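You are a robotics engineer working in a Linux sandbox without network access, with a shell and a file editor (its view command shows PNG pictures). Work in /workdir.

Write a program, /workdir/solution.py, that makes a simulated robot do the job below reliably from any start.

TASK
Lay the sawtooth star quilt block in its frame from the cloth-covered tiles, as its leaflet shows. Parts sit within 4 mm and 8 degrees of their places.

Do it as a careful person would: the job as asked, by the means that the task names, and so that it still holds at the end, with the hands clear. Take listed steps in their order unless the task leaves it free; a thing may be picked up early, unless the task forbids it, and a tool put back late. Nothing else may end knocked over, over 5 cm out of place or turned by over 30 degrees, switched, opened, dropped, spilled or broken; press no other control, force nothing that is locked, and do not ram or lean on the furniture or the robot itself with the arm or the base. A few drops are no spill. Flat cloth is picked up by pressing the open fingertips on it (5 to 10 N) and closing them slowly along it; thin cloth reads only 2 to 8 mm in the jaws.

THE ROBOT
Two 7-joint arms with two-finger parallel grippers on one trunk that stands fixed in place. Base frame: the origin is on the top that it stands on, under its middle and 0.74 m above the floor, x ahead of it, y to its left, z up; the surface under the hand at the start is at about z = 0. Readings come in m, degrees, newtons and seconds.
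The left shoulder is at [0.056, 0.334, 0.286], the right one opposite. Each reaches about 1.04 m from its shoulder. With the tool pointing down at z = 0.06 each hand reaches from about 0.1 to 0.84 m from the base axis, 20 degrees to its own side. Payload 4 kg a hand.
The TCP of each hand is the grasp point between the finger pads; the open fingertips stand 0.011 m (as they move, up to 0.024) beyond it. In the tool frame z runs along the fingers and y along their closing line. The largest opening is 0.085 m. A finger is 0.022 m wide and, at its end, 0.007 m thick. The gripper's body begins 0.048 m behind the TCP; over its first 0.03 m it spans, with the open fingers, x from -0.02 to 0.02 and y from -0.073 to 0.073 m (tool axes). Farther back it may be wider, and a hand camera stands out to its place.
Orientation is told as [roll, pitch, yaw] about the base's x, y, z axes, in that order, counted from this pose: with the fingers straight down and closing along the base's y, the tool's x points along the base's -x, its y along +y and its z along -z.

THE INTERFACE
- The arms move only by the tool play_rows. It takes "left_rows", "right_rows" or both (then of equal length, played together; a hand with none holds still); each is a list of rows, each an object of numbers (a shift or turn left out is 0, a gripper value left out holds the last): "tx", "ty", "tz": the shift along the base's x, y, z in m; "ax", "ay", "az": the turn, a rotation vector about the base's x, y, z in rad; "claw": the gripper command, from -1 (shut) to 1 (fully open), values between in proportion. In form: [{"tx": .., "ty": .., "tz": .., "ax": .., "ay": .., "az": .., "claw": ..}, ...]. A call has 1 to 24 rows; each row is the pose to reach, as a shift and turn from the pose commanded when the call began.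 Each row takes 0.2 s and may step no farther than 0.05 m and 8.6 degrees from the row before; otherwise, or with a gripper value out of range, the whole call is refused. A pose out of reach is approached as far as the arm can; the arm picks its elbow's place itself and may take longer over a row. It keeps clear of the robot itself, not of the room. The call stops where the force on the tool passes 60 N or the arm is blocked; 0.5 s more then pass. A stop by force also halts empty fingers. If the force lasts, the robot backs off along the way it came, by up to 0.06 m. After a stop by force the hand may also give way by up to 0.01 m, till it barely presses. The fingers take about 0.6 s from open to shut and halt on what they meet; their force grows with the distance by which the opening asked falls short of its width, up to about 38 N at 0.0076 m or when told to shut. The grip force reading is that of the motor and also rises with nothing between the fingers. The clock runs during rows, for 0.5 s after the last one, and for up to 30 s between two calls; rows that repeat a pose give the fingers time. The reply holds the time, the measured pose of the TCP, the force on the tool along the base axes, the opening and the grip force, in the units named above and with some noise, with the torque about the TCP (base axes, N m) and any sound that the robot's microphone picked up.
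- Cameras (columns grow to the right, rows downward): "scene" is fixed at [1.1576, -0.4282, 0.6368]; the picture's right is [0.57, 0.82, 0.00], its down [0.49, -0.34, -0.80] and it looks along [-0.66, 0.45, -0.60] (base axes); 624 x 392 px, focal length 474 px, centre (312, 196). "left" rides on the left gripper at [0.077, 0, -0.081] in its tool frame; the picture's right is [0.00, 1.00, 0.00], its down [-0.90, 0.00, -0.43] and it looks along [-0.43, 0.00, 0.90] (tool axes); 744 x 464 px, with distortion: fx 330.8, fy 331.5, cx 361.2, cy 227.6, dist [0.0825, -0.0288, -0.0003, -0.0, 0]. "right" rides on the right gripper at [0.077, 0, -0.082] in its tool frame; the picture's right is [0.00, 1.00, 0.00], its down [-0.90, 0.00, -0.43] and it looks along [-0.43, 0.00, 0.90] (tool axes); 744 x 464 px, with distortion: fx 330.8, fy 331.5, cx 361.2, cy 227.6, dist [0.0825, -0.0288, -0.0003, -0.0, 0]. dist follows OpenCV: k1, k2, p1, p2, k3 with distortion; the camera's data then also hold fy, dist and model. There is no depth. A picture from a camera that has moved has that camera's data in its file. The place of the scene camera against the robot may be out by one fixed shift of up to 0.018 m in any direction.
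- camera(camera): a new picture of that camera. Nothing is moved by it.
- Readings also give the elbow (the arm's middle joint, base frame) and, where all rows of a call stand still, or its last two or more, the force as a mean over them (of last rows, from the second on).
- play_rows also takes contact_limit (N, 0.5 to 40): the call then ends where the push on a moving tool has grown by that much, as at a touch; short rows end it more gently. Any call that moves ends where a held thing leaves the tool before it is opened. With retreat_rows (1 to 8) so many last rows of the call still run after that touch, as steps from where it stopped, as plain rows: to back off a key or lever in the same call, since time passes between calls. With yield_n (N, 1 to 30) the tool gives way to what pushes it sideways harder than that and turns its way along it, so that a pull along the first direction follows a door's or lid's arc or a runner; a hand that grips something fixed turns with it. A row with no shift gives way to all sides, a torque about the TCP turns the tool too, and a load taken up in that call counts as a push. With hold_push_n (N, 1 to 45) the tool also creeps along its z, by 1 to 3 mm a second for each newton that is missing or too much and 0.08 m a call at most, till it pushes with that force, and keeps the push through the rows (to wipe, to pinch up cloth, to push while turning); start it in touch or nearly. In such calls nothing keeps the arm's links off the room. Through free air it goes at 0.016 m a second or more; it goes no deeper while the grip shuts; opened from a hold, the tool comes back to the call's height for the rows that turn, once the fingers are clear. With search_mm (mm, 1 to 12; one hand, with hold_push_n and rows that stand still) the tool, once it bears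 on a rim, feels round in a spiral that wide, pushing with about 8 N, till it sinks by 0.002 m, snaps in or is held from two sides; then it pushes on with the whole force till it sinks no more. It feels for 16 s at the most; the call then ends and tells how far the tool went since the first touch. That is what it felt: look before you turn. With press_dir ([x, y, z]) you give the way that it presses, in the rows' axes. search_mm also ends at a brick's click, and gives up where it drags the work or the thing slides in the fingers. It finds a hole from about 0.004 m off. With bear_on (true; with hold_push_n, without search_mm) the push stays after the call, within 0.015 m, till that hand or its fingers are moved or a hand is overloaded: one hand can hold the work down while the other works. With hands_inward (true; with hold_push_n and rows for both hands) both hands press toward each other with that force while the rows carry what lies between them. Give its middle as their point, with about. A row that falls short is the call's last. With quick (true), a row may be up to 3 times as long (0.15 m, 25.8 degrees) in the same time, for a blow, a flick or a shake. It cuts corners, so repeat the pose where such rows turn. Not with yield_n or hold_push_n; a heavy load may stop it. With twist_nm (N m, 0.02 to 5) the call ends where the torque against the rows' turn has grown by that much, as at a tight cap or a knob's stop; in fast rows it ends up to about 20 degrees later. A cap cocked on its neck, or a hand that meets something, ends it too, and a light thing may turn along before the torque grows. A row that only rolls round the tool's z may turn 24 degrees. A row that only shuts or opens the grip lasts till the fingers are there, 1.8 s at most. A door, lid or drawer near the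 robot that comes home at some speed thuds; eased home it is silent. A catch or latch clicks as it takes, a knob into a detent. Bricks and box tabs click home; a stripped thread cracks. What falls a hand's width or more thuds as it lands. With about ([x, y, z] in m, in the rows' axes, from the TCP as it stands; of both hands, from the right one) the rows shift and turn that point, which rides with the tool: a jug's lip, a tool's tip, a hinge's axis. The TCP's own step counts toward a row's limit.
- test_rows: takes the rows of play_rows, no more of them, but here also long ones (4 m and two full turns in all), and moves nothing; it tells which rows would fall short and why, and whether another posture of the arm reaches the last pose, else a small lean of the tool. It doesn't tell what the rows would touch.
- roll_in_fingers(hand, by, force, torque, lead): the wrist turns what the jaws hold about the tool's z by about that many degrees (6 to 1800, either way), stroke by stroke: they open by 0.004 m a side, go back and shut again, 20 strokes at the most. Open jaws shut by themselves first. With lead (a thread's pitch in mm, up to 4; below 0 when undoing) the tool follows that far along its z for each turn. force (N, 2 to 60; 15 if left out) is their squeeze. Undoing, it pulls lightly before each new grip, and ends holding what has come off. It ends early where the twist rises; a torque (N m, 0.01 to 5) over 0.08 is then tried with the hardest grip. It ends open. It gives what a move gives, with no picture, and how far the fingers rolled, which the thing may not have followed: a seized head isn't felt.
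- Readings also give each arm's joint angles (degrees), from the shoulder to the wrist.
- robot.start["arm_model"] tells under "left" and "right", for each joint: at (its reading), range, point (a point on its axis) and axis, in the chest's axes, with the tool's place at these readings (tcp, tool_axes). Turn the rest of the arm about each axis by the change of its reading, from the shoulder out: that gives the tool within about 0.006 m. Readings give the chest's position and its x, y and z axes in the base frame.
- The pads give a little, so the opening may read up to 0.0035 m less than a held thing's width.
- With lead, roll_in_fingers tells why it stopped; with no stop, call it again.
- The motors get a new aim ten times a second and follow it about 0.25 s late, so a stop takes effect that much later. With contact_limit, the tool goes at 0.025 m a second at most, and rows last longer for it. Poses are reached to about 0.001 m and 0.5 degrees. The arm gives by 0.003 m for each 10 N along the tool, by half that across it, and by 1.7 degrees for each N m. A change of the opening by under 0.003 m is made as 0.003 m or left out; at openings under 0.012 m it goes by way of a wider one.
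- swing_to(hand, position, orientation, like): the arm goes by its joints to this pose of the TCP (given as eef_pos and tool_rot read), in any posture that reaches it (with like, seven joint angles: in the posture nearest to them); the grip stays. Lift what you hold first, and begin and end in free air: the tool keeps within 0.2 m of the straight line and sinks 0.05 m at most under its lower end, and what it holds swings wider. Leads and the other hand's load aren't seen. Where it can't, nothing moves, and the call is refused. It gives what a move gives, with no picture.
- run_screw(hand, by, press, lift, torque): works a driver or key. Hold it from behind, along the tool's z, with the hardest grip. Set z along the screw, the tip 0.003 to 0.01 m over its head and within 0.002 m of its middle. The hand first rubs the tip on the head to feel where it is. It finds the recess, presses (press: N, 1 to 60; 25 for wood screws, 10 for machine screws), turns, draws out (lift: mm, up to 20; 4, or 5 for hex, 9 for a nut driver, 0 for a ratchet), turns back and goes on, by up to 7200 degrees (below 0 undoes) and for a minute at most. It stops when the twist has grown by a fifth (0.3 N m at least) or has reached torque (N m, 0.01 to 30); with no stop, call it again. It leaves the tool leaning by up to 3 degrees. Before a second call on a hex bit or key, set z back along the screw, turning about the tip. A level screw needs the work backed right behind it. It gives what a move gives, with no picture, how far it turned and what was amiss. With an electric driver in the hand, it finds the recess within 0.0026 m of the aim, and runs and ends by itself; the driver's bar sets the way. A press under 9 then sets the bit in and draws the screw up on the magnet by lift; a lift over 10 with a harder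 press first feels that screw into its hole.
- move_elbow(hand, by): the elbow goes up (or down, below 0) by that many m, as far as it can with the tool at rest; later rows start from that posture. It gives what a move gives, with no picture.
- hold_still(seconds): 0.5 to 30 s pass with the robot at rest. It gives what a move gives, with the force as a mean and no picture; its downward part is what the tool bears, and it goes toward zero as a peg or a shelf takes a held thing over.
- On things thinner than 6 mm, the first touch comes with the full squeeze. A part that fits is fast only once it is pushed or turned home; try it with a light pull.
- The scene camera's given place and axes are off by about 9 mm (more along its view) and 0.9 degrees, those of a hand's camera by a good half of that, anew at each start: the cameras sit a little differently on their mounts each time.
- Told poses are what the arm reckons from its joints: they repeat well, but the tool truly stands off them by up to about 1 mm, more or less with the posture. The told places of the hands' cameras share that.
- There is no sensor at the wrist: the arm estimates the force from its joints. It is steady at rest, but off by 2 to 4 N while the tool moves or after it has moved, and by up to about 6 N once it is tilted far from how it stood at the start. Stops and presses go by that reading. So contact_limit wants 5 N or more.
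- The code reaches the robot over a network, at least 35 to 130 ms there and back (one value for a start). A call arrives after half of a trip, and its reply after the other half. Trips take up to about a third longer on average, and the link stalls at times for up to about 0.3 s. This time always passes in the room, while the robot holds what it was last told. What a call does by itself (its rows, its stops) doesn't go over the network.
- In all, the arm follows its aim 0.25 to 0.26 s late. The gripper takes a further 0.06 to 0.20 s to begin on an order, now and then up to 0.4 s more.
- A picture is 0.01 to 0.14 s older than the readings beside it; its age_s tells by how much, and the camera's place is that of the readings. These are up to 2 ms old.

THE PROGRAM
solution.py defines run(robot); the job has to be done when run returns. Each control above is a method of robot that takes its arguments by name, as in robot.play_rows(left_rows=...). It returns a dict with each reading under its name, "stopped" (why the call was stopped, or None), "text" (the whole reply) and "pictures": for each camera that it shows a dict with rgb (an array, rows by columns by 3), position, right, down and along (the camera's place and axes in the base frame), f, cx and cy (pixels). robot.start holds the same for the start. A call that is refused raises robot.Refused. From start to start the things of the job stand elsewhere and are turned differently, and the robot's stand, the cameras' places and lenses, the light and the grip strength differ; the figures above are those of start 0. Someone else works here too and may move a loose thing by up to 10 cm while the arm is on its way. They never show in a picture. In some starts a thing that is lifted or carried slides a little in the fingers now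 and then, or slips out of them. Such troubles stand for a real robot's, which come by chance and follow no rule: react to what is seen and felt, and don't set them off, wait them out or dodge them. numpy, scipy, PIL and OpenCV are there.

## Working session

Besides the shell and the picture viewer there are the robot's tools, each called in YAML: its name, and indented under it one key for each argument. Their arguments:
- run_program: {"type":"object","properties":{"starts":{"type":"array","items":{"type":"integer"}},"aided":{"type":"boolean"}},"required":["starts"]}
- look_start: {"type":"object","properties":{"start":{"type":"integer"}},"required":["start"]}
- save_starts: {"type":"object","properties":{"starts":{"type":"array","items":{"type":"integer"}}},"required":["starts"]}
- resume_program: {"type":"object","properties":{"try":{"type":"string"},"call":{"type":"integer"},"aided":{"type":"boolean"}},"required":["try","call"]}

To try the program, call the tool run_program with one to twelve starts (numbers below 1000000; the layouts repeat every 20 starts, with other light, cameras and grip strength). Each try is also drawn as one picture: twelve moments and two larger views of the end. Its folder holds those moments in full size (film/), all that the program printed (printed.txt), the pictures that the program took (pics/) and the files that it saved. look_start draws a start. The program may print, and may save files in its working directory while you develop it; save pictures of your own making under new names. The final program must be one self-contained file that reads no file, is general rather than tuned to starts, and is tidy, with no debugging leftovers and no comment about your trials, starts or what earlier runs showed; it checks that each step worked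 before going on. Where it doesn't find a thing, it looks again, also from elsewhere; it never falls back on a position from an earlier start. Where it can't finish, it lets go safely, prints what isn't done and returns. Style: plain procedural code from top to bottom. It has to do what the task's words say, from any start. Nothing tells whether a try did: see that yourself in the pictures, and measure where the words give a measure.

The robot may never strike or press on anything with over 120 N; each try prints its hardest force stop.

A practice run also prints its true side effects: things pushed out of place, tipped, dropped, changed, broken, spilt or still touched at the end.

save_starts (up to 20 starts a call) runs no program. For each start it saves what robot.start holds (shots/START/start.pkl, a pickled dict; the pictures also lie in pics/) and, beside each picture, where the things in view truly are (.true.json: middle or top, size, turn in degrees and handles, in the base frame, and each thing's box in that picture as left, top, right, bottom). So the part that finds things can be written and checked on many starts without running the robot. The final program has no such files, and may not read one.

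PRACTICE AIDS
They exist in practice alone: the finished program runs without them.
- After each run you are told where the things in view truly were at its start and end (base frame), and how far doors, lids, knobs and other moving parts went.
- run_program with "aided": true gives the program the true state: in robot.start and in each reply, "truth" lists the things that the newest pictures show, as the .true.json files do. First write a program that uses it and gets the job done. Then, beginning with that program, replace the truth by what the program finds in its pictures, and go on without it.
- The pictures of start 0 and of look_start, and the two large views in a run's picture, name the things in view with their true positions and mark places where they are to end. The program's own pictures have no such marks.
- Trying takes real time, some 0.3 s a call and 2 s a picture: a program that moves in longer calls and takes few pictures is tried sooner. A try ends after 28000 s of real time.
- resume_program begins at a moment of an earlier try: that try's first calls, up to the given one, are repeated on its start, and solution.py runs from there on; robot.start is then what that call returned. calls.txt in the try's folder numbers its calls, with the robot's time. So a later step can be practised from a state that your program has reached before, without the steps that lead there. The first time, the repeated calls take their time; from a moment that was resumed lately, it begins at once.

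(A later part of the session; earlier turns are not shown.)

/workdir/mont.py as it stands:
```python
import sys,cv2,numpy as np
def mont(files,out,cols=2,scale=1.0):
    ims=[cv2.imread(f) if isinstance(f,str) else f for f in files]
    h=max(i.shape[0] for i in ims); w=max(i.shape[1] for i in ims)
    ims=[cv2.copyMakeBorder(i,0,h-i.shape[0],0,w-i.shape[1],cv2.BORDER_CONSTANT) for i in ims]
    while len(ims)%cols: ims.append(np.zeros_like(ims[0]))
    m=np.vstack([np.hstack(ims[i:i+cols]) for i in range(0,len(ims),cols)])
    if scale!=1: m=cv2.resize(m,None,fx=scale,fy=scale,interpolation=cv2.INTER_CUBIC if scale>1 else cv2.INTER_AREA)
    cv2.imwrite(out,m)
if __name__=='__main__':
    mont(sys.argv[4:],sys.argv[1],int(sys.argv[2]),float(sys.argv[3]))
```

run_program:
  starts: [0,2,4,11,12,18]
  aided: true

```text
start 0: the program ran to its end; ended at 42 s after 30 calls; force stops 0; side effects: none; picture: runs/005_start0/film.png
truly, at the start (base frame, m): block frame middle [0.54, 0.035, 0.016], turned 0.0 degrees; large square tile middle [0.715, 0.09, 0.021], turned 6.0 degrees; small square tile middle [0.265, 0.119, 0.021], turned 36.0 degrees; large triangle tile middle [0.715, -0.012, 0.021], turned -6.0 degrees; small triangle tile middle [0.081, 0.178, 0.017], turned 177.0 degrees; small triangle tile middle [0.226, -0.135, 0.013], turned 27.0 degrees; small square tile middle [0.179, 0.187, 0.018], turned -22.0 degrees; large triangle tile middle [0.861, -0.043, 0.021], turned -126.0 degrees; small triangle tile middle [0.261, 0.042, 0.021], turned 7.0 degrees; small triangle tile middle [0.472, -0.093, 0.021], turned -12.0 degrees; small square tile middle [0.326, 0.131, 0.021], turned -11.0 degrees; large triangle tile middle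 [0.882, 0.059, 0.021], turned 161.0 degrees; small triangle tile middle [0.329, 0.042, 0.021], turned 14.0 degrees; small triangle tile middle [0.379, -0.112, 0.019], turned 146.0 degrees; small square tile middle [0.409, 0.136, 0.021], turned 148.0 degrees; large triangle tile middle [0.85, 0.126, 0.021], turned -3.0 degrees
truly, at the end (base frame, m): block frame middle [0.54, 0.035, 0.016], turned 0.0 degrees; large square tile middle [0.715, 0.09, 0.021], turned 6.0 degrees; small square tile middle [0.265, 0.119, 0.021], turned 36.0 degrees; large triangle tile middle [0.715, -0.012, 0.021], turned -6.0 degrees; small triangle tile middle [0.081, 0.178, 0.017], turned 177.0 degrees; small triangle tile middle [0.226, -0.135, 0.013], turned 27.0 degrees; small square tile middle [0.179, 0.187, 0.018], turned -22.0 degrees; large triangle tile middle [0.861, -0.043, 0.021], turned -126.0 degrees; small triangle tile middle [0.261, 0.042, 0.021], turned 7.0 degrees; small triangle tile middle [0.472, -0.093, 0.021], turned -12.0 degrees; small square tile middle [0.326, 0.131, 0.021], turned -11.0 degrees; large triangle tile middle [0.882, 0.059, 0.021], turned 161.0 degrees; small triangle tile middle [0.329, 0.042, 0.021], turned 14.0 degrees; small triangle tile middle [0.379, -0.112, 0.019], turned 146.0 degrees; small square tile middle [0.409, 0.136, 0.021], turned 148.0 degrees; large triangle tile middle [0.85, 0.126, 0.021], turned -3.0 degrees
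 0.38  ] err [0.  0.1 0. ] 0.25 [-43.4, 27.8, -93.3, 86.5, 27.9, 94.5, 132.1] ik [ 16.   5.   0.  88.   0.  87. 164.] w 0.0851 0.2 [-1.0, 0.1, 0.9]
go right [ 0.55 -0.05  0.2 ] err [ 0.  -0.2  0.4] 0.2 [30.4, 39.3, 1.6, 69.6, -1.0, 71.1, 60.9] ik [30. 39.  0. 69. -0. 71. 60.] w 0.0851 0.0 [-0.7, -1.1, 1.4]
go right [0.54  0.035 0.14 ] err [-0.2  0.4 -0.9] 0.14 [33.3, 48.3, -8.2, 64.2, 6.5, 67.9, 93.9] ik [37. 48.  0. 64. -0. 68. 98.] w 0.0851 0.1 [2.4, -0.6, 1.4]
go right [0.54  0.035 0.14 ] err [-0.1  0.   0.2] 0.1 [43.6, 48.0, 13.6, 64.8, -10.8, 68.4, 14.7] ik [37. 48.  0. 64. -0. 68.  8.] w 0.0851 0.0 [-0.3, -1.3, 2.1]
go right [0.54  0.035 0.14 ] err [ 0.  -0.3 -0.2] 0.28 [51.3, 50.1, 30.9, 64.9, -24.7, 71.4, -51.7] ik [ 37.  48.   0.  64.  -0.  68. -67.] w 0.0851 0.0 [-0.4, -0.4, 1.2]
go right [0.54  0.035 0.14 ] err [ 0.  -0.2  0.6] 0.3 [57.0, 52.7, 44.4, 65.6, -35.1, 74.4, -105.5] ik [  37.   48.    0.   64.   -0.   68. -127.] w 0.0851 0.1 [0.2, -0.3, 2.0]
go right [ 0.42 -0.05  0.2 ] err [ 0.1  0.  -0.5] 0.22 [55.9, 27.0, 26.6, 94.5, -13.2, 61.8, -25.4] ik [ 38.  26.   0.  94.  -0.  60. -38.] w 0.0851 0.0 [0.8, 0.6, 1.2]
go right [ 0.3  -0.08  0.2 ] err [-0.4  0.3  0.4] 0.17 [67.1, 13.0, 25.5, 114.4, -6.9, 53.8, -38.2] ik [ 46.  13.   0. 114.  -0.  54. -46.] w 0.0851 0.0 [0.4, -0.1, 0.5]
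go right [ 0.2  -0.08  0.2 ] err [0.9 0.2 0.2] 0.14 [64.0, 15.4, 23.3, 115.3, -20.5, 67.5, -30.1] ik [ 45.  15.   0. 115. -16.  65. -37.] w 0.0851 0.0 [1.6, -1.7, 1.2]
go right [0.2  0.08 0.2 ] err [-0.4  0.  -0.3] 0.34 [66.6, 28.0, 13.0, 94.7, -26.0, 69.4, -12.7] ik [ 58.  28.   0.  95. -20.  67. -19.] w 0.0851 0.0 [-0.3, -1.3, 2.1]
go right [0.36 0.06 0.2 ] err [ 0.3 -1.2  0. ] 0.33 [74.0, 32.5, 35.0, 87.7, -19.7, 66.0, -65.5] ik [ 52.  30.   0.  86.  -0.  63. -82.] w 0.0851 0.0 [0.4, -0.7, 0.5]
go right [ 0.58 -0.08  0.2 ] err [-0.2  0.3  0.5] 0.44 [38.7, 42.5, 26.6, 66.5, -18.1, 75.0, -13.3] ik [ 26.  41.   0.  66.  -0.  73. -26.] w 0.0851 0.0 [0.1, 0.8, 0.0]
go right [ 0.7  -0.02  0.2 ] err [ 0.1  0.7 -1.1] 0.28 [35.3, 50.8, 24.7, 51.7, -22.0, 65.8, -15.1] ik [ 26.  50.   0.  51.   0.  64. -26.] w 0.0851 0.0 [0.8, -0.5, 0.7]
go right [ 0.8  -0.03  0.2 ] err [-0.3 -0.3  0.5] 0.32 [29.4, 52.7, 20.9, 53.4, -26.4, 45.8, 2.3] ik [ 21.  52.   0.  53.  -3.  43. -10.] w 0.0851 0.1 [2.2, -0.6, 0.8]
go right [0.87 0.05 0.2 ] err [-0.1  0.3  0.6] 0.3 [30.9, 61.5, 18.7, 42.2, -25.7, 33.4, 7.5] ik [25. 61.  0. 41.  0. 32. -5.] w 0.0851 0.0 [4.1, 0.2, 1.4]
70.5063591003418

start 2: the program ran to its end; ended at 42 s after 30 calls; force stops 0; side effects: none; picture: runs/005_start2/film.png
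truly, at the start (base frame, m): block frame middle [0.551, 0.075, 0.016], turned 101.0 degrees; large square tile middle [0.715, 0.09, 0.021], turned 6.0 degrees; small square tile middle [0.103, 0.007, 0.019], turned -80.0 degrees; large triangle tile middle [0.811, 0.053, 0.021], turned 28.0 degrees; small triangle tile middle [0.084, 0.167, 0.0], turned 71.0 degrees; small triangle tile middle [0.165, -0.073, 0.021], turned -61.0 degrees; small square tile middle [0.308, 0.169, 0.021], turned 14.0 degrees; large triangle tile middle [0.864, -0.06, 0.021], turned 78.0 degrees; small triangle tile middle [0.245, 0.099, 0.021], turned -122.0 degrees; small triangle tile middle [0.288, -0.271, 0.013], turned -132.0 degrees; small square tile middle [0.323, 0.11, 0.021], turned 6.0 degrees; large triangle tile middle [0.794, 0.142, 0.021], turned -98.0 degrees; small triangle tile middle [0.329, 0.042, 0.021], turned 14.0 degrees; small triangle tile middle [0.312, -0.131, 0.012], turned -144.0 degrees; small square tile middle [0.392, 0.11, 0.021], turned 15.0 degrees; large triangle tile middle [0.879, 0.143, 0.021], turned 60.0 degrees
truly, at the end (base frame, m): block frame middle [0.551, 0.075, 0.016], turned 101.0 degrees; large square tile middle [0.715, 0.09, 0.021], turned 6.0 degrees; small square tile middle [0.103, 0.007, 0.019], turned -80.0 degrees; large triangle tile middle [0.811, 0.053, 0.021], turned 28.0 degrees; small triangle tile middle [0.084, 0.167, 0.0], turned 71.0 degrees; small triangle tile middle [0.165, -0.073, 0.021], turned -61.0 degrees; small square tile middle [0.308, 0.169, 0.021], turned 14.0 degrees; large triangle tile middle [0.864, -0.06, 0.021], turned 78.0 degrees; small triangle tile middle [0.245, 0.099, 0.021], turned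 -122.0 degrees; small triangle tile middle [0.288, -0.271, 0.013], turned -132.0 degrees; small square tile middle [0.323, 0.11, 0.021], turned 6.0 degrees; large triangle tile middle [0.794, 0.142, 0.021], turned -98.0 degrees; small triangle tile middle [0.329, 0.042, 0.021], turned 14.0 degrees; small triangle tile middle [0.312, -0.131, 0.012], turned -144.0 degrees; small square tile middle [0.392, 0.11, 0.021], turned 15.0 degrees; large triangle tile middle [0.879, 0.143, 0.021], turned 60.0 degrees
 ] err [-0.4 -0.4  0.1] 0.0 [-40.7, 32.8, -98.2, 85.9, 32.7, 97.9, 125.9] ik [ 16.   5.   0.  87.  -0.  87. 164.] w 0.0852 0.1 [1.0, -0.8, 0.4]
go right [ 0.55 -0.05  0.2 ] err [ 0.   0.4 -0.3] 0.22 [25.7, 39.9, -7.5, 69.0, 5.0, 71.6, 56.9] ik [30. 39.  0. 69. -0. 71. 60.] w 0.0852 0.0 [-0.5, -0.3, -0.1]
go right [0.551 0.075 0.14 ] err [ 0.  -0.2  0.2] 0.46 [32.6, 53.8, -17.1, 54.0, 14.3, 73.5, 88.3] ik [40. 53.  0. 54. -0. 73. 95.] w 0.0852 0.1 [-0.5, -2.1, -1.3]
go right [0.551 0.075 0.14 ] err [0.5 0.  0.4] 0.32 [40.6, 52.8, 3.3, 53.8, -3.1, 73.4, 7.2] ik [40. 53.  0. 54. -0. 73.  5.] w 0.0852 0.1 [0.2, -1.4, -1.1]
go right [0.551 0.075 0.14 ] err [-0.8 -0.2 -0.1] 0.22 [46.8, 53.3, 18.7, 54.3, -15.7, 74.6, -61.0] ik [ 40.  53.   0.  54.  -0.  73. -70.] w 0.0852 0.0 [0.3, -0.4, -1.1]
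go right [0.551 0.075 0.14 ] err [ 0.5  0.3 -0.1] 0.14 [51.4, 54.8, 30.7, 54.3, -25.3, 76.6, -116.1] ik [  40.   53.    0.   54.   -0.   73. -130.] w 0.0852 0.1 [0.9, -0.7, -0.1]
go right [ 0.42 -0.05  0.2 ] err [-0.8 -0.2 -0.3] 0.2 [46.2, 25.6, 12.1, 94.6, -5.8, 60.3, -32.3] ik [ 38.  26.   0.  94.  -0.  60. -38.] w 0.0852 0.0 [0.1, -0.5, 0.9]
go right [ 0.3  -0.08  0.2 ] err [ 0.1 -0.3  0.2] 0.2 [54.4, 12.6, 10.1, 113.9, -2.6, 53.5, -43.0] ik [ 46.  13.   0. 114.  -0.  54. -46.] w 0.0852 0.0 [1.1, 0.3, 0.4]
go right [ 0.2  -0.08  0.2 ] err [0.2 0.6 0.1] 0.44 [49.9, 15.2, 6.0, 114.7, -17.0, 66.2, -35.0] ik [ 45.  15.   0. 115. -16.  65. -37.] w 0.0852 0.1 [0.4, -1.2, -0.5]
go right [0.2  0.08 0.2 ] err [ 0.3 -0.1  0.3] 0.27 [56.3, 27.9, -2.1, 94.4, -19.4, 66.8, -19.0] ik [ 58.  28.   0.  95. -20.  67. -19.] w 0.0852 0.1 [-0.2, -0.8, 0.9]
go right [0.36 0.06 0.2 ] err [ 0.3 -0.4 -0.6] 0.22 [65.8, 30.7, 21.2, 87.2, -11.6, 64.2, -72.2] ik [ 52.  30.   0.  86.  -0.  63. -82.] w 0.0852 0.1 [-1.5, -1.4, 1.2]
go right [ 0.58 -0.08  0.2 ] err [ 0.1 -0.2 -0.1] 0.24 [32.3, 41.5, 13.6, 66.2, -9.3, 73.6, -19.4] ik [ 26.  41.   0.  66.  -0.  73. -26.] w 0.0852 0.1 [-0.7, -1.9, -0.4]
go right [ 0.7  -0.02  0.2 ] err [0.  0.4 0. ] 0.21 [30.9, 49.9, 12.9, 51.3, -11.2, 64.6, -20.4] ik [ 26.  50.   0.  51.   0.  64. -26.] w 0.0852 0.1 [0.6, -0.8, 0.1]
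go right [ 0.8  -0.03  0.2 ] err [-0.2 -0.3  0.6] 0.37 [25.1, 51.7, 9.8, 54.0, -14.2, 43.0, -3.3] ik [ 21.  52.   0.  53.  -3.  43. -10.] w 0.0852 0.0 [-0.6, 0.6, -0.2]
go right [0.87 0.05 0.2 ] err [-0.3  0.7 -0.8] 0.5 [27.9, 61.6, 9.1, 40.6, -12.2, 33.8, 0.6] ik [25. 61.  0. 41.  0. 32. -5.] w 0.0852 0.1 [-1.8, -1.3, -0.2]
74.27796006202698

start 4: the program ran to its end; ended at 44 s after 30 calls; force stops 0; side effects: none; picture: runs/005_start4/film.png
truly, at the start (base frame, m): block frame middle [0.54, 0.035, 0.016], turned 0.0 degrees; large square tile middle [0.715, 0.078, 0.021], turned -38.0 degrees; small square tile middle [0.096, 0.141, 0.018], turned -33.0 degrees; large triangle tile middle [0.715, -0.012, 0.021], turned -6.0 degrees; small triangle tile middle [0.112, -0.005, 0.021], turned 104.0 degrees; small triangle tile middle [0.329, -0.163, 0.013], turned -122.0 degrees; small square tile middle [0.164, 0.184, 0.019], turned 42.0 degrees; large triangle tile middle [0.861, -0.099, 0.021], turned 139.0 degrees; small triangle tile middle [0.261, 0.09, 0.021], turned -53.0 degrees; small triangle tile middle [0.262, -0.032, 0.021], turned -3.0 degrees; small square tile middle [0.334, 0.148, 0.021], turned -11.0 degrees; large triangle tile middle [0.931, 0.009, 0.021], turned 129.0 degrees; small triangle tile middle [0.549, 0.177, 0.021], turned -155.0 degrees; small triangle tile middle [0.294, -0.089, 0.021], turned 52.0 degrees; small square tile middle [0.46, 0.171, 0.021], turned -174.0 degrees; large triangle tile middle [0.827, 0.143, 0.021], turned 36.0 degrees
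truly, at the end (base frame, m): block frame middle [0.54, 0.035, 0.016], turned 0.0 degrees; large square tile middle [0.715, 0.078, 0.021], turned -38.0 degrees; small square tile middle [0.096, 0.141, 0.018], turned -33.0 degrees; large triangle tile middle [0.715, -0.012, 0.021], turned -6.0 degrees; small triangle tile middle [0.112, -0.005, 0.021], turned 104.0 degrees; small triangle tile middle [0.329, -0.163, 0.013], turned -122.0 degrees; small square tile middle [0.164, 0.184, 0.019], turned 42.0 degrees; large triangle tile middle [0.861, -0.099, 0.021], turned 139.0 degrees; small triangle tile middle [0.261, 0.09, 0.021], turned -53.0 degrees; small triangle tile middle [0.262, -0.032, 0.021], turned -3.0 degrees; small square tile middle [0.334, 0.148, 0.021], turned -11.0 degrees; large triangle tile middle [0.931, 0.009, 0.021], turned 129.0 degrees; small triangle tile middle [0.549, 0.177, 0.021], turned -155.0 degrees; small triangle tile middle [0.294, -0.089, 0.021], turned 52.0 degrees; small square tile middle [0.46, 0.171, 0.021], turned -174.0 degrees; large triangle tile middle [0.827, 0.143, 0.021], turned 36.0 degrees
 0.38  ] err [0.1 0.1 0.8] 0.22 [-37.1, 26.3, -86.5, 83.9, 26.3, 93.9, 132.8] ik [ 19.   7.   0.  85.   0.  88. 161.] w 0.0853 0.0 [1.0, -0.5, 1.9]
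go right [ 0.55 -0.05  0.2 ] err [-0.1  0.  -0.2] 0.1 [20.6, 40.7, -17.5, 69.1, 11.9, 71.8, 52.2] ik [30. 39.  0. 69. -0. 71. 60.] w 0.0853 0.1 [-0.4, 0.6, -0.3]
go right [0.54  0.035 0.14 ] err [0.  0.2 0.5] 0.3 [25.3, 50.6, -26.5, 63.9, 21.7, 69.8, 84.4] ik [37. 48.  0. 64. -0. 68. 98.] w 0.0853 0.0 [0.3, -0.2, 0.4]
go right [0.54  0.035 0.14 ] err [ 0.1 -0.1 -0.4] 0.14 [34.3, 48.2, -5.8, 64.2, 4.6, 67.9, 5.1] ik [37. 48.  0. 64. -0. 68.  8.] w 0.0853 0.1 [-0.5, -0.5, 0.3]
go right [0.54  0.035 0.14 ] err [-0.3  0.4  0.4] 0.22 [42.7, 47.7, 11.8, 65.0, -9.5, 67.9, -61.1] ik [ 37.  48.   0.  64.  -0.  68. -67.] w 0.0853 0.1 [-0.7, 0.0, -0.7]
go right [0.54  0.035 0.14 ] err [ 0.2  0.1 -0.4] 0.22 [49.1, 49.2, 25.7, 65.0, -20.4, 70.1, -114.6] ik [  37.   48.    0.   64.   -0.   68. -127.] w 0.0853 0.0 [0.0, -0.3, 0.2]
go right [ 0.42 -0.05  0.2 ] err [-0.3 -0.5  0.2] 0.25 [40.9, 25.5, 4.4, 94.2, -1.9, 60.3, -36.1] ik [ 38.  26.   0.  94.  -0.  60. -38.] w 0.0853 0.0 [-0.3, 0.1, 0.0]
go right [ 0.3  -0.08  0.2 ] err [0.2 0.3 0.3] 0.28 [47.4, 12.9, 2.0, 113.4, -0.8, 53.8, -44.8] ik [ 46.  13.   0. 114.  -0.  54. -46.] w 0.0853 0.1 [-1.0, 0.7, 1.0]
go right [ 0.2  -0.08  0.2 ] err [-0.3 -0.5  0. ] 0.26 [43.6, 15.2, -2.0, 114.7, -15.1, 65.4, -37.3] ik [ 45.  15.   0. 115. -16.  65. -37.] w 0.0853 0.0 [-1.7, -0.2, -0.8]
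go right [0.2  0.08 0.2 ] err [-0.5  0.6 -0.4] 0.26 [51.6, 28.1, -9.4, 94.6, -15.8, 65.2, -22.7] ik [ 58.  28.   0.  95. -20.  67. -19.] w 0.0853 0.0 [-1.2, -1.3, -1.6]
go right [0.36 0.06 0.2 ] err [ 0.8 -0.2  0. ] 0.24 [60.2, 30.2, 12.7, 86.8, -7.3, 63.8, -75.8] ik [ 52.  30.   0.  86.  -0.  63. -82.] w 0.0853 0.2 [-0.9, 0.4, 0.1]
go right [ 0.58 -0.08  0.2 ] err [ 0.6 -0.7 -0.4] 0.25 [28.8, 41.1, 6.5, 66.2, -4.3, 72.9, -22.7] ik [ 26.  41.   0.  66.  -0.  73. -26.] w 0.0853 0.0 [-0.2, 0.3, 0.7]
go right [ 0.7  -0.02  0.2 ] err [-0.4  1.  -0.1] 0.37 [28.4, 49.5, 6.4, 51.5, -5.4, 63.8, -23.3] ik [ 26.  50.   0.  51.   0.  64. -26.] w 0.0853 0.0 [0.2, -0.8, -0.7]
go right [ 0.8  -0.03  0.2 ] err [ 0.1 -1.1  0.1] 0.37 [21.7, 52.1, 1.7, 52.8, -5.5, 43.6, -8.0] ik [ 21.  52.   0.  53.  -3.  43. -10.] w 0.0853 0.0 [-0.4, -1.2, -0.4]
go right [0.87 0.05 0.2 ] err [-0.1  1.1  0.5] 0.56 [26.2, 61.3, 2.6, 41.3, -2.2, 32.4, -4.6] ik [25. 61.  0. 41.  0. 32. -5.] w 0.0853 0.0 [0.1, -0.4, -0.4]
74.96697068214417

start 11: the program ran to its end; ended at 43 s after 30 calls; force stops 0; side effects: none; picture: runs/005_start11/film.png
truly, at the start (base frame, m): block frame middle [0.49, 0.035, 0.016], turned 0.0 degrees; large square tile middle [0.665, 0.089, 0.021], turned 6.0 degrees; small square tile middle [0.045, 0.083, 0.018], turned -147.0 degrees; large triangle tile middle [0.88, 0.059, 0.021], turned 69.0 degrees; small triangle tile middle [0.138, -0.018, 0.021], turned -174.0 degrees; small triangle tile middle [0.261, -0.048, 0.021], turned 178.0 degrees; small square tile middle [0.1, 0.154, 0.021], turned -99.0 degrees; large triangle tile middle [0.807, -0.07, 0.021], turned 66.0 degrees; small triangle tile middle [0.165, 0.11, 0.021], turned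 125.0 degrees; small triangle tile middle [0.373, -0.211, 0.013], turned -76.0 degrees; small square tile middle [0.334, 0.105, 0.021], turned -99.0 degrees; large triangle tile middle [0.79, 0.033, 0.021], turned 2.0 degrees; small triangle tile middle [0.363, 0.032, 0.021], turned -93.0 degrees; small triangle tile middle [0.126, -0.117, 0.021], turned 122.0 degrees; small square tile middle [0.269, 0.047, 0.021], turned -24.0 degrees; large triangle tile middle [0.855, 0.147, 0.021], turned -17.0 degrees
truly, at the end (base frame, m): block frame middle [0.49, 0.035, 0.016], turned 0.0 degrees; large square tile middle [0.665, 0.089, 0.021], turned 6.0 degrees; small square tile middle [0.045, 0.083, 0.018], turned -147.0 degrees; large triangle tile middle [0.88, 0.059, 0.021], turned 69.0 degrees; small triangle tile middle [0.138, -0.018, 0.021], turned -174.0 degrees; small triangle tile middle [0.261, -0.048, 0.021], turned 178.0 degrees; small square tile middle [0.1, 0.154, 0.021], turned -99.0 degrees; large triangle tile middle [0.807, -0.07, 0.021], turned 66.0 degrees; small triangle tile middle [0.165, 0.11, 0.021], turned 125.0 degrees; small triangle tile middle [0.373, -0.211, 0.013], turned -76.0 degrees; small square tile middle [0.334, 0.105, 0.021], turned -99.0 degrees; large triangle tile middle [0.79, 0.033, 0.021], turned 2.0 degrees; small triangle tile middle [0.363, 0.032, 0.021], turned -93.0 degrees; small triangle tile middle [0.126, -0.117, 0.021], turned 122.0 degrees; small square tile middle [0.269, 0.047, 0.021], turned -24.0 degrees; large triangle tile middle [0.855, 0.147, 0.021], turned -17.0 degrees
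-0.1  0.   0.1] 0.1 [34.7, 28.1, 67.7, 70.9, -26.0, 96.8, -152.9] ik [  -4.   20.    0.   69.   -0.   91. -176.] w 0.0851 0.0 [0.8, 0.1, -0.6]
go right [ 0.55 -0.05  0.2 ] err [ 0.2 -1.   0. ] 0.14 [25.6, 39.7, -7.7, 69.3, 5.4, 71.3, 56.8] ik [30. 39.  0. 69. -0. 71. 60.] w 0.0851 0.0 [-0.1, -0.9, -0.2]
go right [0.49  0.035 0.14 ] err [-0.1  0.9  0.1] 0.22 [30.4, 44.3, -18.7, 74.4, 14.5, 63.4, 84.2] ik [40. 43.  0. 75. -0. 62. 95.] w 0.0851 0.0 [1.6, -1.4, 0.5]
go right [0.49  0.035 0.14 ] err [ 0.1 -0.5  0.1] 0.51 [42.2, 42.5, 4.0, 75.1, -3.4, 62.4, 7.8] ik [40. 43.  0. 75. -0. 62.  5.] w 0.0851 0.0 [0.3, -0.3, 0.9]
go right [0.49  0.035 0.14 ] err [ 0.3  0.6 -1. ] 0.41 [52.9, 44.1, 24.0, 75.1, -18.3, 64.8, -57.4] ik [ 40.  43.   0.  75.  -0.  62. -70.] w 0.0851 0.0 [0.3, -0.6, 1.0]
go right [0.49  0.035 0.14 ] err [-0.2 -0.5  1. ] 0.1 [59.9, 46.3, 37.9, 75.8, -28.6, 67.5, -109.8] ik [  40.   43.    0.   75.   -0.   62. -130.] w 0.0851 0.0 [1.7, -1.8, -0.2]
go right [ 0.42 -0.05  0.2 ] err [-0.4  0.1 -0.5] 0.37 [50.7, 25.9, 18.7, 94.9, -9.2, 60.4, -29.3] ik [ 38.  26.   0.  94.  -0.  60. -38.] w 0.0851 0.0 [0.0, -1.2, -0.7]
go right [ 0.3  -0.08  0.2 ] err [0.3 0.1 0.1] 0.36 [59.8, 13.0, 16.9, 113.8, -4.9, 54.1, -40.2] ik [ 46.  13.   0. 114.  -0.  54. -46.] w 0.0851 0.0 [0.7, -0.2, -0.2]
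go right [ 0.2  -0.08  0.2 ] err [-0.6  0.1  0.7] 0.4 [55.9, 14.9, 12.6, 115.0, -17.9, 66.5, -33.6] ik [ 45.  15.   0. 115. -16.  65. -37.] w 0.0851 0.2 [1.8, -0.7, 0.4]
go right [0.2  0.08 0.2 ] err [ 0.2 -0.4 -0.8] 0.38 [60.6, 27.8, 4.4, 94.6, -22.4, 67.7, -16.2] ik [ 58.  28.   0.  95. -20.  67. -19.] w 0.0851 0.0 [1.9, -0.6, -0.1]
go right [0.36 0.06 0.2 ] err [-0.2  0.2  0.3] 0.41 [69.8, 31.4, 27.4, 87.2, -14.9, 65.0, -69.6] ik [ 52.  30.   0.  86.  -0.  63. -82.] w 0.0851 0.0 [-0.8, -0.7, 0.1]
go right [ 0.58 -0.08  0.2 ] err [ 0.6 -0.4  0.2] 0.35 [34.8, 41.9, 18.8, 66.1, -12.8, 74.2, -17.1] ik [ 26.  41.   0.  66.  -0.  73. -26.] w 0.0851 0.0 [-0.5, 0.3, 0.7]
go right [ 0.7  -0.02  0.2 ] err [-0.4  0.5  0.1] 0.23 [33.2, 50.5, 19.2, 50.8, -16.7, 65.9, -17.7] ik [ 26.  50.   0.  51.   0.  64. -26.] w 0.0851 0.1 [-0.4, 0.6, 0.8]
go right [ 0.8  -0.03  0.2 ] err [ 0.6 -1.  -0.3] 0.37 [26.3, 52.0, 13.2, 54.0, -18.6, 43.4, -0.9] ik [ 21.  52.   0.  53.  -3.  43. -10.] w 0.0851 0.1 [0.2, -1.2, -0.3]
go right [0.87 0.05 0.2 ] err [0.  1.2 0.3] 0.14 [28.9, 61.4, 12.3, 41.3, -16.8, 33.3, 3.0] ik [25. 61.  0. 41.  0. 32. -5.] w 0.0851 0.0 [-0.5, -1.5, 0.4]
70.6944785118103

start 12: the program ran to its end; ended at 44 s after 30 calls; force stops 0; side effects: none; picture: runs/005_start12/film.png
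truly, at the start (base frame, m): block frame middle [0.551, 0.034, 0.016], turned 0.0 degrees; large square tile middle [0.744, 0.127, 0.021], turned -68.0 degrees; small square tile middle [0.14, 0.158, 0.021], turned 127.0 degrees; large triangle tile middle [0.742, -0.01, 0.021], turned -77.0 degrees; small triangle tile middle [0.306, 0.021, 0.021], turned 63.0 degrees; small triangle tile middle [0.371, -0.056, 0.021], turned 171.0 degrees; small square tile middle [0.293, 0.102, 0.021], turned -4.0 degrees; large triangle tile middle [0.807, -0.142, 0.015], turned 114.0 degrees; small triangle tile middle [0.12, 0.078, 0.022], turned -49.0 degrees; small triangle tile middle [0.123, -0.021, 0.021], turned 70.0 degrees; small square tile middle [0.501, 0.17, 0.021], turned -87.0 degrees; large triangle tile middle [0.826, -0.002, 0.021], turned -162.0 degrees; small triangle tile middle [0.348, 0.096, 0.021], turned 106.0 degrees; small triangle tile middle [0.292, -0.136, 0.0], turned 175.0 degrees; small square tile middle [0.336, 0.167, 0.021], turned 176.0 degrees; large triangle tile middle [0.854, 0.187, 0.019], turned 92.0 degrees
truly, at the end (base frame, m): block frame middle [0.551, 0.034, 0.016], turned 0.0 degrees; large square tile middle [0.744, 0.127, 0.021], turned -68.0 degrees; large triangle tile middle [0.742, -0.01, 0.021], turned -77.0 degrees; small triangle tile middle [0.306, 0.021, 0.021], turned 63.0 degrees; small triangle tile middle [0.371, -0.056, 0.021], turned 171.0 degrees; small square tile middle [0.293, 0.102, 0.021], turned -4.0 degrees; large triangle tile middle [0.807, -0.142, 0.015], turned 114.0 degrees; small triangle tile middle [0.123, -0.021, 0.021], turned 70.0 degrees; small square tile middle [0.501, 0.17,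 0.021], turned -87.0 degrees; large triangle tile middle [0.826, -0.002, 0.021], turned -162.0 degrees; small triangle tile middle [0.348, 0.096, 0.021], turned 106.0 degrees; small triangle tile middle [0.292, -0.136, 0.0], turned 175.0 degrees; large triangle tile middle [0.854, 0.187, 0.019], turned 92.0 degrees; small triangle tile middle [0.417, 0.088, 0.021], turned -5.0 degrees; small triangle tile middle [0.405, -0.126, 0.018], turned 125.0 degrees; star block project board middle [0.551, 0.034, 0.004], turned 0.0 degrees
-0.1 -0.1  1. ] 0.14 [31.6, 24.6, 61.1, 72.3, -21.4, 94.7, -154.7] ik [  -5.   18.    0.   71.    0.   91. -175.] w 0.0851 0.0 [-0.4, -0.8, 0.9]
go right [ 0.55 -0.05  0.2 ] err [ 0.  -0.5  0. ] 0.14 [21.8, 40.4, -15.2, 69.2, 10.5, 71.7, 53.1] ik [30. 39.  0. 69. -0. 71. 60.] w 0.0851 0.1 [-0.4, -0.9, -0.4]
go right [0.551 0.034 0.14 ] err [-0.3  0.2 -0.2] 0.1 [25.9, 51.6, -24.4, 61.1, 20.0, 71.2, 86.6] ik [37. 49.  0. 62. -0. 69. 98.] w 0.0851 0.0 [0.1, -4.3, 0.3]
go right [0.551 0.034 0.14 ] err [0.3 0.2 0.3] 0.17 [34.6, 49.3, -4.1, 61.6, 3.2, 69.3, 6.6] ik [37. 49.  0. 62. -0. 69.  8.] w 0.0851 0.1 [-0.4, -2.0, -0.7]
go right [0.551 0.034 0.14 ] err [-0.3 -0.2  0.1] 0.41 [42.6, 49.3, 13.3, 62.0, -10.3, 70.0, -60.1] ik [ 37.  49.   0.  62.  -0.  69. -67.] w 0.0851 0.1 [1.2, -1.6, -1.5]
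go right [0.551 0.034 0.14 ] err [0.1 0.  0. ] 0.4 [48.6, 50.2, 26.7, 63.2, -21.3, 70.8, -113.5] ik [  37.   49.    0.   62.   -0.   69. -127.] w 0.0851 0.1 [0.3, -2.5, -0.3]
go right [ 0.42 -0.05  0.2 ] err [ 0.   0.  -0.4] 0.36 [42.7, 25.6, 7.1, 94.2, -3.4, 60.3, -34.9] ik [ 38.  26.   0.  94.  -0.  60. -38.] w 0.0851 0.0 [0.3, -0.7, -1.3]
go right [ 0.3  -0.08  0.2 ] err [-0.2  0.3  0.2] 0.24 [50.1, 12.7, 4.8, 113.6, -1.1, 53.7, -44.6] ik [ 46.  13.   0. 114.  -0.  54. -46.] w 0.0851 0.0 [-0.6, -0.2, -1.9]
go right [ 0.2  -0.08  0.2 ] err [-0.2 -0.3  0.2] 0.41 [45.7, 15.2, 0.8, 114.6, -15.8, 65.8, -36.3] ik [ 45.  15.   0. 115. -16.  65. -37.] w 0.0851 0.0 [1.2, -1.6, -0.6]
go right [0.2  0.08 0.2 ] err [ 0.2  0.3 -0.3] 0.26 [53.5, 28.1, -6.7, 94.2, -16.8, 66.1, -21.7] ik [ 58.  28.   0.  95. -20.  67. -19.] w 0.0851 0.1 [1.2, -1.7, -1.0]
go right [0.36 0.06 0.2 ] err [-0.1 -0.8  0.4] 0.42 [61.8, 29.9, 15.1, 87.4, -8.5, 63.4, -74.8] ik [ 52.  30.   0.  86.  -0.  63. -82.] w 0.0851 0.0 [-0.4, -1.3, -1.2]
go right [ 0.58 -0.08  0.2 ] err [ 0.   0.1 -0.5] 0.1 [29.8, 41.2, 8.5, 66.3, -5.7, 73.0, -21.8] ik [ 26.  41.   0.  66.  -0.  73. -26.] w 0.0851 0.1 [1.1, -2.4, -0.7]
go right [ 0.7  -0.02  0.2 ] err [0.3 0.6 0.9] 0.15 [29.1, 49.9, 8.3, 50.7, -7.0, 64.7, -22.5] ik [ 26.  50.   0.  51.   0.  64. -26.] w 0.0851 0.1 [0.6, -1.4, -2.5]
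go right [ 0.8  -0.03  0.2 ] err [ 0.2 -0.4 -0.9] 0.24 [22.8, 52.0, 3.8, 53.3, -7.0, 43.1, -7.8] ik [ 21.  52.   0.  53.  -3.  43. -10.] w 0.0851 0.1 [-1.0, -0.4, -2.4]
go right [0.87 0.05 0.2 ] err [-0.6  0.5  0.1] 0.33 [25.9, 61.0, 3.0, 42.0, -4.5, 31.8, -2.5] ik [25. 61.  0. 41.  0. 32. -5.] w 0.0851 0.1 [0.4, -1.4, -1.0]
74.23930764198303

start 18: the program ran to its end; ended at 44 s after 30 calls; force stops 0; side effects: none; picture: runs/005_start18/film.png
truly, at the start (base frame, m): block frame middle [0.533, 0.032, 0.016], turned -1.0 degrees; large square tile middle [0.721, 0.106, 0.021], turned 120.0 degrees; small square tile middle [0.12, 0.156, 0.021], turned -28.0 degrees; large triangle tile middle [0.796, -0.019, 0.021], turned -136.0 degrees; small triangle tile middle [0.223, 0.17, 0.021], turned -100.0 degrees; small triangle tile middle [0.115, -0.047, 0.021], turned -99.0 degrees; small square tile middle [0.171, -0.019, 0.021], turned -171.0 degrees; large triangle tile middle [0.862, -0.115, 0.021], turned -96.0 degrees; small triangle tile middle [0.254, 0.045, 0.021], turned 6.0 degrees; small triangle tile middle [0.283, -0.074, 0.021], turned 132.0 degrees; small square tile middle [0.325, 0.149, 0.021], turned 117.0 degrees; large triangle tile middle [0.854, 0.178, 0.018], turned 68.0 degrees; small triangle tile middle [0.434, 0.194, 0.019], turned -169.0 degrees; small triangle tile middle [0.41, -0.179, 0.013], turned 55.0 degrees; small square tile middle [0.387, 0.11, 0.021], turned 14.0 degrees; large triangle tile middle [0.887, 0.049, 0.021], turned 93.0 degrees
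truly, at the end (base frame, m): block frame middle [0.533, 0.032, 0.016], turned -1.0 degrees; large square tile middle [0.721, 0.106, 0.021], turned 120.0 degrees; large triangle tile middle [0.796, -0.019, 0.021], turned -136.0 degrees; small triangle tile middle [0.115, -0.047, 0.021], turned -99.0 degrees; small square tile middle [0.171, -0.019, 0.021], turned -171.0 degrees; large triangle tile middle [0.862, -0.115, 0.021], turned -96.0 degrees; small triangle tile middle [0.254, 0.045, 0.021], turned 6.0 degrees; small triangle tile middle [0.283, -0.074, 0.021], turned 132.0 degrees; small square tile middle [0.325, 0.149, 0.021], turned 117.0 degrees; large triangle tile middle [0.854, 0.178, 0.018], turned 68.0 degrees; small triangle tile middle [0.434, 0.194, 0.019], turned -169.0 degrees; small triangle tile middle [0.41, -0.179, 0.013], turned 55.0 degrees; small square tile middle [0.387, 0.11, 0.021], turned 14.0 degrees; large triangle tile middle [0.887, 0.049, 0.021], turned 93.0 degrees; small triangle tile middle [0.407, 0.051, 0.021], turned -87.0 degrees; small triangle tile middle [0.187, -0.123, 0.013], turned -83.0 degrees
 -0.1  0.7] 0.14 [-37.8, 25.1, -70.4, 77.4, 23.6, 93.2, 150.7] ik [  6.  12.   0.  79.   0.  89. 174.] w 0.0853 0.1 [0.4, -2.2, -0.5]
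go right [ 0.55 -0.05  0.2 ] err [-0.3 -0.9  0.2] 0.32 [30.3, 39.1, 1.3, 70.0, -0.7, 70.7, 60.9] ik [30. 39.  0. 69. -0. 71. 60.] w 0.0853 0.1 [0.3, -0.6, 0.0]
go right [0.533 0.032 0.14 ] err [ 0.2  0.4 -0.2] 0.49 [33.4, 47.7, -8.5, 65.5, 7.1, 67.7, 92.9] ik [37. 47.  0. 66. -0. 67. 98.] w 0.0853 0.1 [1.8, -0.6, -0.2]
go right [0.533 0.032 0.14 ] err [-0.2  0.5 -0.1] 0.36 [43.7, 46.9, 13.1, 67.1, -10.3, 66.9, 14.7] ik [37. 47.  0. 66. -0. 67.  8.] w 0.0853 0.0 [1.9, -1.8, 0.2]
go right [0.533 0.032 0.14 ] err [ 0.1 -0.7  0.2] 0.0 [52.0, 48.9, 31.0, 67.4, -24.5, 69.9, -51.5] ik [ 37.  47.   0.  66.  -0.  67. -67.] w 0.0853 0.1 [1.1, -1.3, -1.0]
go right [0.533 0.032 0.14 ] err [0.2 0.4 0.2] 0.14 [57.8, 51.9, 44.9, 67.7, -35.5, 73.6, -105.0] ik [  37.   47.    0.   66.   -0.   67. -127.] w 0.0853 0.1 [0.6, -0.4, -0.8]
go right [ 0.42 -0.05  0.2 ] err [-0.5 -0.4 -0.1] 0.28 [56.0, 26.7, 26.8, 94.9, -13.2, 61.4, -25.5] ik [ 38.  26.   0.  94.  -0.  60. -38.] w 0.0853 0.1 [-0.5, -0.2, 0.1]
go right [ 0.3  -0.08  0.2 ] err [-0.2  0.4 -0.4] 0.36 [67.3, 13.2, 25.6, 114.3, -6.9, 53.8, -38.0] ik [ 46.  13.   0. 114.  -0.  54. -46.] w 0.0853 0.0 [0.0, -1.9, -0.5]
go right [ 0.2  -0.08  0.2 ] err [ 0.5 -0.1  0.6] 0.5 [64.3, 15.7, 23.9, 115.1, -20.8, 68.1, -29.7] ik [ 45.  15.   0. 115. -16.  65. -37.] w 0.0853 0.0 [-0.1, -0.6, 0.0]
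go right [0.2  0.08 0.2 ] err [-0.3  0.4 -0.4] 0.19 [67.3, 27.8, 13.7, 95.0, -26.1, 69.1, -12.7] ik [ 58.  28.   0.  95. -20.  67. -19.] w 0.0853 0.2 [0.4, -1.0, -1.5]
go right [0.36 0.06 0.2 ] err [ 0.7 -0.2  0.5] 0.36 [74.4, 32.6, 35.6, 87.6, -20.1, 66.1, -65.1] ik [ 52.  30.   0.  86.  -0.  63. -82.] w 0.0853 0.0 [-0.6, 0.9, -0.3]
go right [ 0.58 -0.08  0.2 ] err [ 0.3 -0.5 -0.2] 0.22 [38.9, 42.5, 27.3, 66.8, -18.6, 74.9, -12.9] ik [ 26.  41.   0.  66.  -0.  73. -26.] w 0.0853 0.1 [0.3, -0.4, -0.4]
go right [ 0.7  -0.02  0.2 ] err [-0.3  0.3 -1.1] 0.25 [35.5, 50.8, 25.3, 51.7, -22.4, 66.1, -14.6] ik [ 26.  50.   0.  51.   0.  64. -26.] w 0.0853 0.0 [1.0, -1.0, -0.3]
go right [ 0.8  -0.03  0.2 ] err [-0.2 -0.1  0.2] 0.41 [29.5, 52.7, 21.3, 53.3, -26.7, 46.0, 2.6] ik [ 21.  52.   0.  53.  -3.  43. -10.] w 0.0853 0.2 [1.8, -0.5, -1.5]
go right [0.87 0.05 0.2 ] err [-0.3  0.8  0.2] 0.34 [31.2, 61.5, 19.2, 42.5, -26.1, 33.2, 7.4] ik [25. 61.  0. 41.  0. 32. -5.] w 0.0853 0.0 [1.6, -0.5, -1.0]
76.98235940933228
```

```bash
cd /workdir; ls runs; tail -qn1 runs/*/printed.txt | cut -c1-100 | tail -6; grep -h '!!' runs/00[5-9]*/printed.txt | cut -c1-200| head
```

```text
002_start0
003_start0
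004_start0
005_start0
005_start11
005_start12
005_start18
005_start2
005_start4
70.5063591003418
70.6944785118103
74.23930764198303
76.98235940933228
74.27796006202698
74.96697068214417
```

```bash
cd /workdir; df -h . | tail -1
cat > t3.py <<'EOF'
import pickle,cv2,numpy as np,glob
from mont import mont
out=[]
for f in sorted(glob.glob('runs/005_start*/x_shots.pkl')):
    s=pickle.load(open(f,'rb'))
    out+= [s[8]['rgb'][...,::-1],s[14]['rgb'][...,::-1]]
    ref=[]
    for p in s[3:]:
        a=cv2.GaussianBlur(p['rgb'].astype(np.float32),(0,0),2)[:280]+1
        u=np.log(a[...,0]/a[...,1]); v=np.log(a[...,2]/a[...,1])
        m=(abs(u)<.2)&(abs(v)<.35)&(a[...,1]>50)&(a[...,1]<170)
        H,_,_=np.histogram2d(u[m],v[m],bins=[np.arange(-.2,.2,.01),np.arange(-.35,.35,.01)]); i,j=np.unravel_index(cv2.GaussianBlur(H,(0,0),1).argmax(),H.shape)
        k=m&(abs(u+.195-i*.01)<.03)&(abs(v+.345-j*.01)<.03)
        ref.append((round(-.195+i*.01,2),round(-.345+j*.01,2),int(np.median(a[...,1][k]))))
    print(f[9:16],' '.join('%.2f/%.2f/%d'%r for r in ref[::2]))
mont(out,'v/a.png',4,0.6)
EOF
python3 t3.py
```

```text
/dev/vda        252G  1.8G   80G   3% /
start0/ -0.01/-0.05/116 -0.01/-0.05/126 0.01/-0.05/121 -0.01/-0.05/115 -0.01/-0.06/90 -0.01/-0.05/120 -0.01/-0.05/123
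start11 0.04/-0.11/161 0.04/-0.11/159 0.04/-0.12/137 0.04/-0.11/159 0.05/-0.15/119 0.04/-0.12/150 0.04/-0.12/159
start12 -0.01/-0.05/153 -0.01/-0.05/159 0.01/-0.06/147 -0.01/-0.05/148 -0.01/-0.06/134 -0.01/-0.05/154 -0.01/-0.05/162
start18 0.01/-0.05/149 0.01/-0.05/137 0.01/-0.05/150 0.01/-0.05/152 0.01/-0.06/121 0.01/-0.05/147 0.01/-0.06/144
start2/ 0.04/-0.15/145 0.04/-0.14/162 0.04/-0.15/138 0.04/-0.15/155 0.04/-0.16/132 0.04/-0.15/141 0.04/-0.15/139
start4/ 0.02/-0.08/161 0.02/-0.08/160 0.02/-0.10/133 0.04/-0.10/147 0.04/-0.12/133 0.02/-0.09/154 0.02/-0.09/155
```

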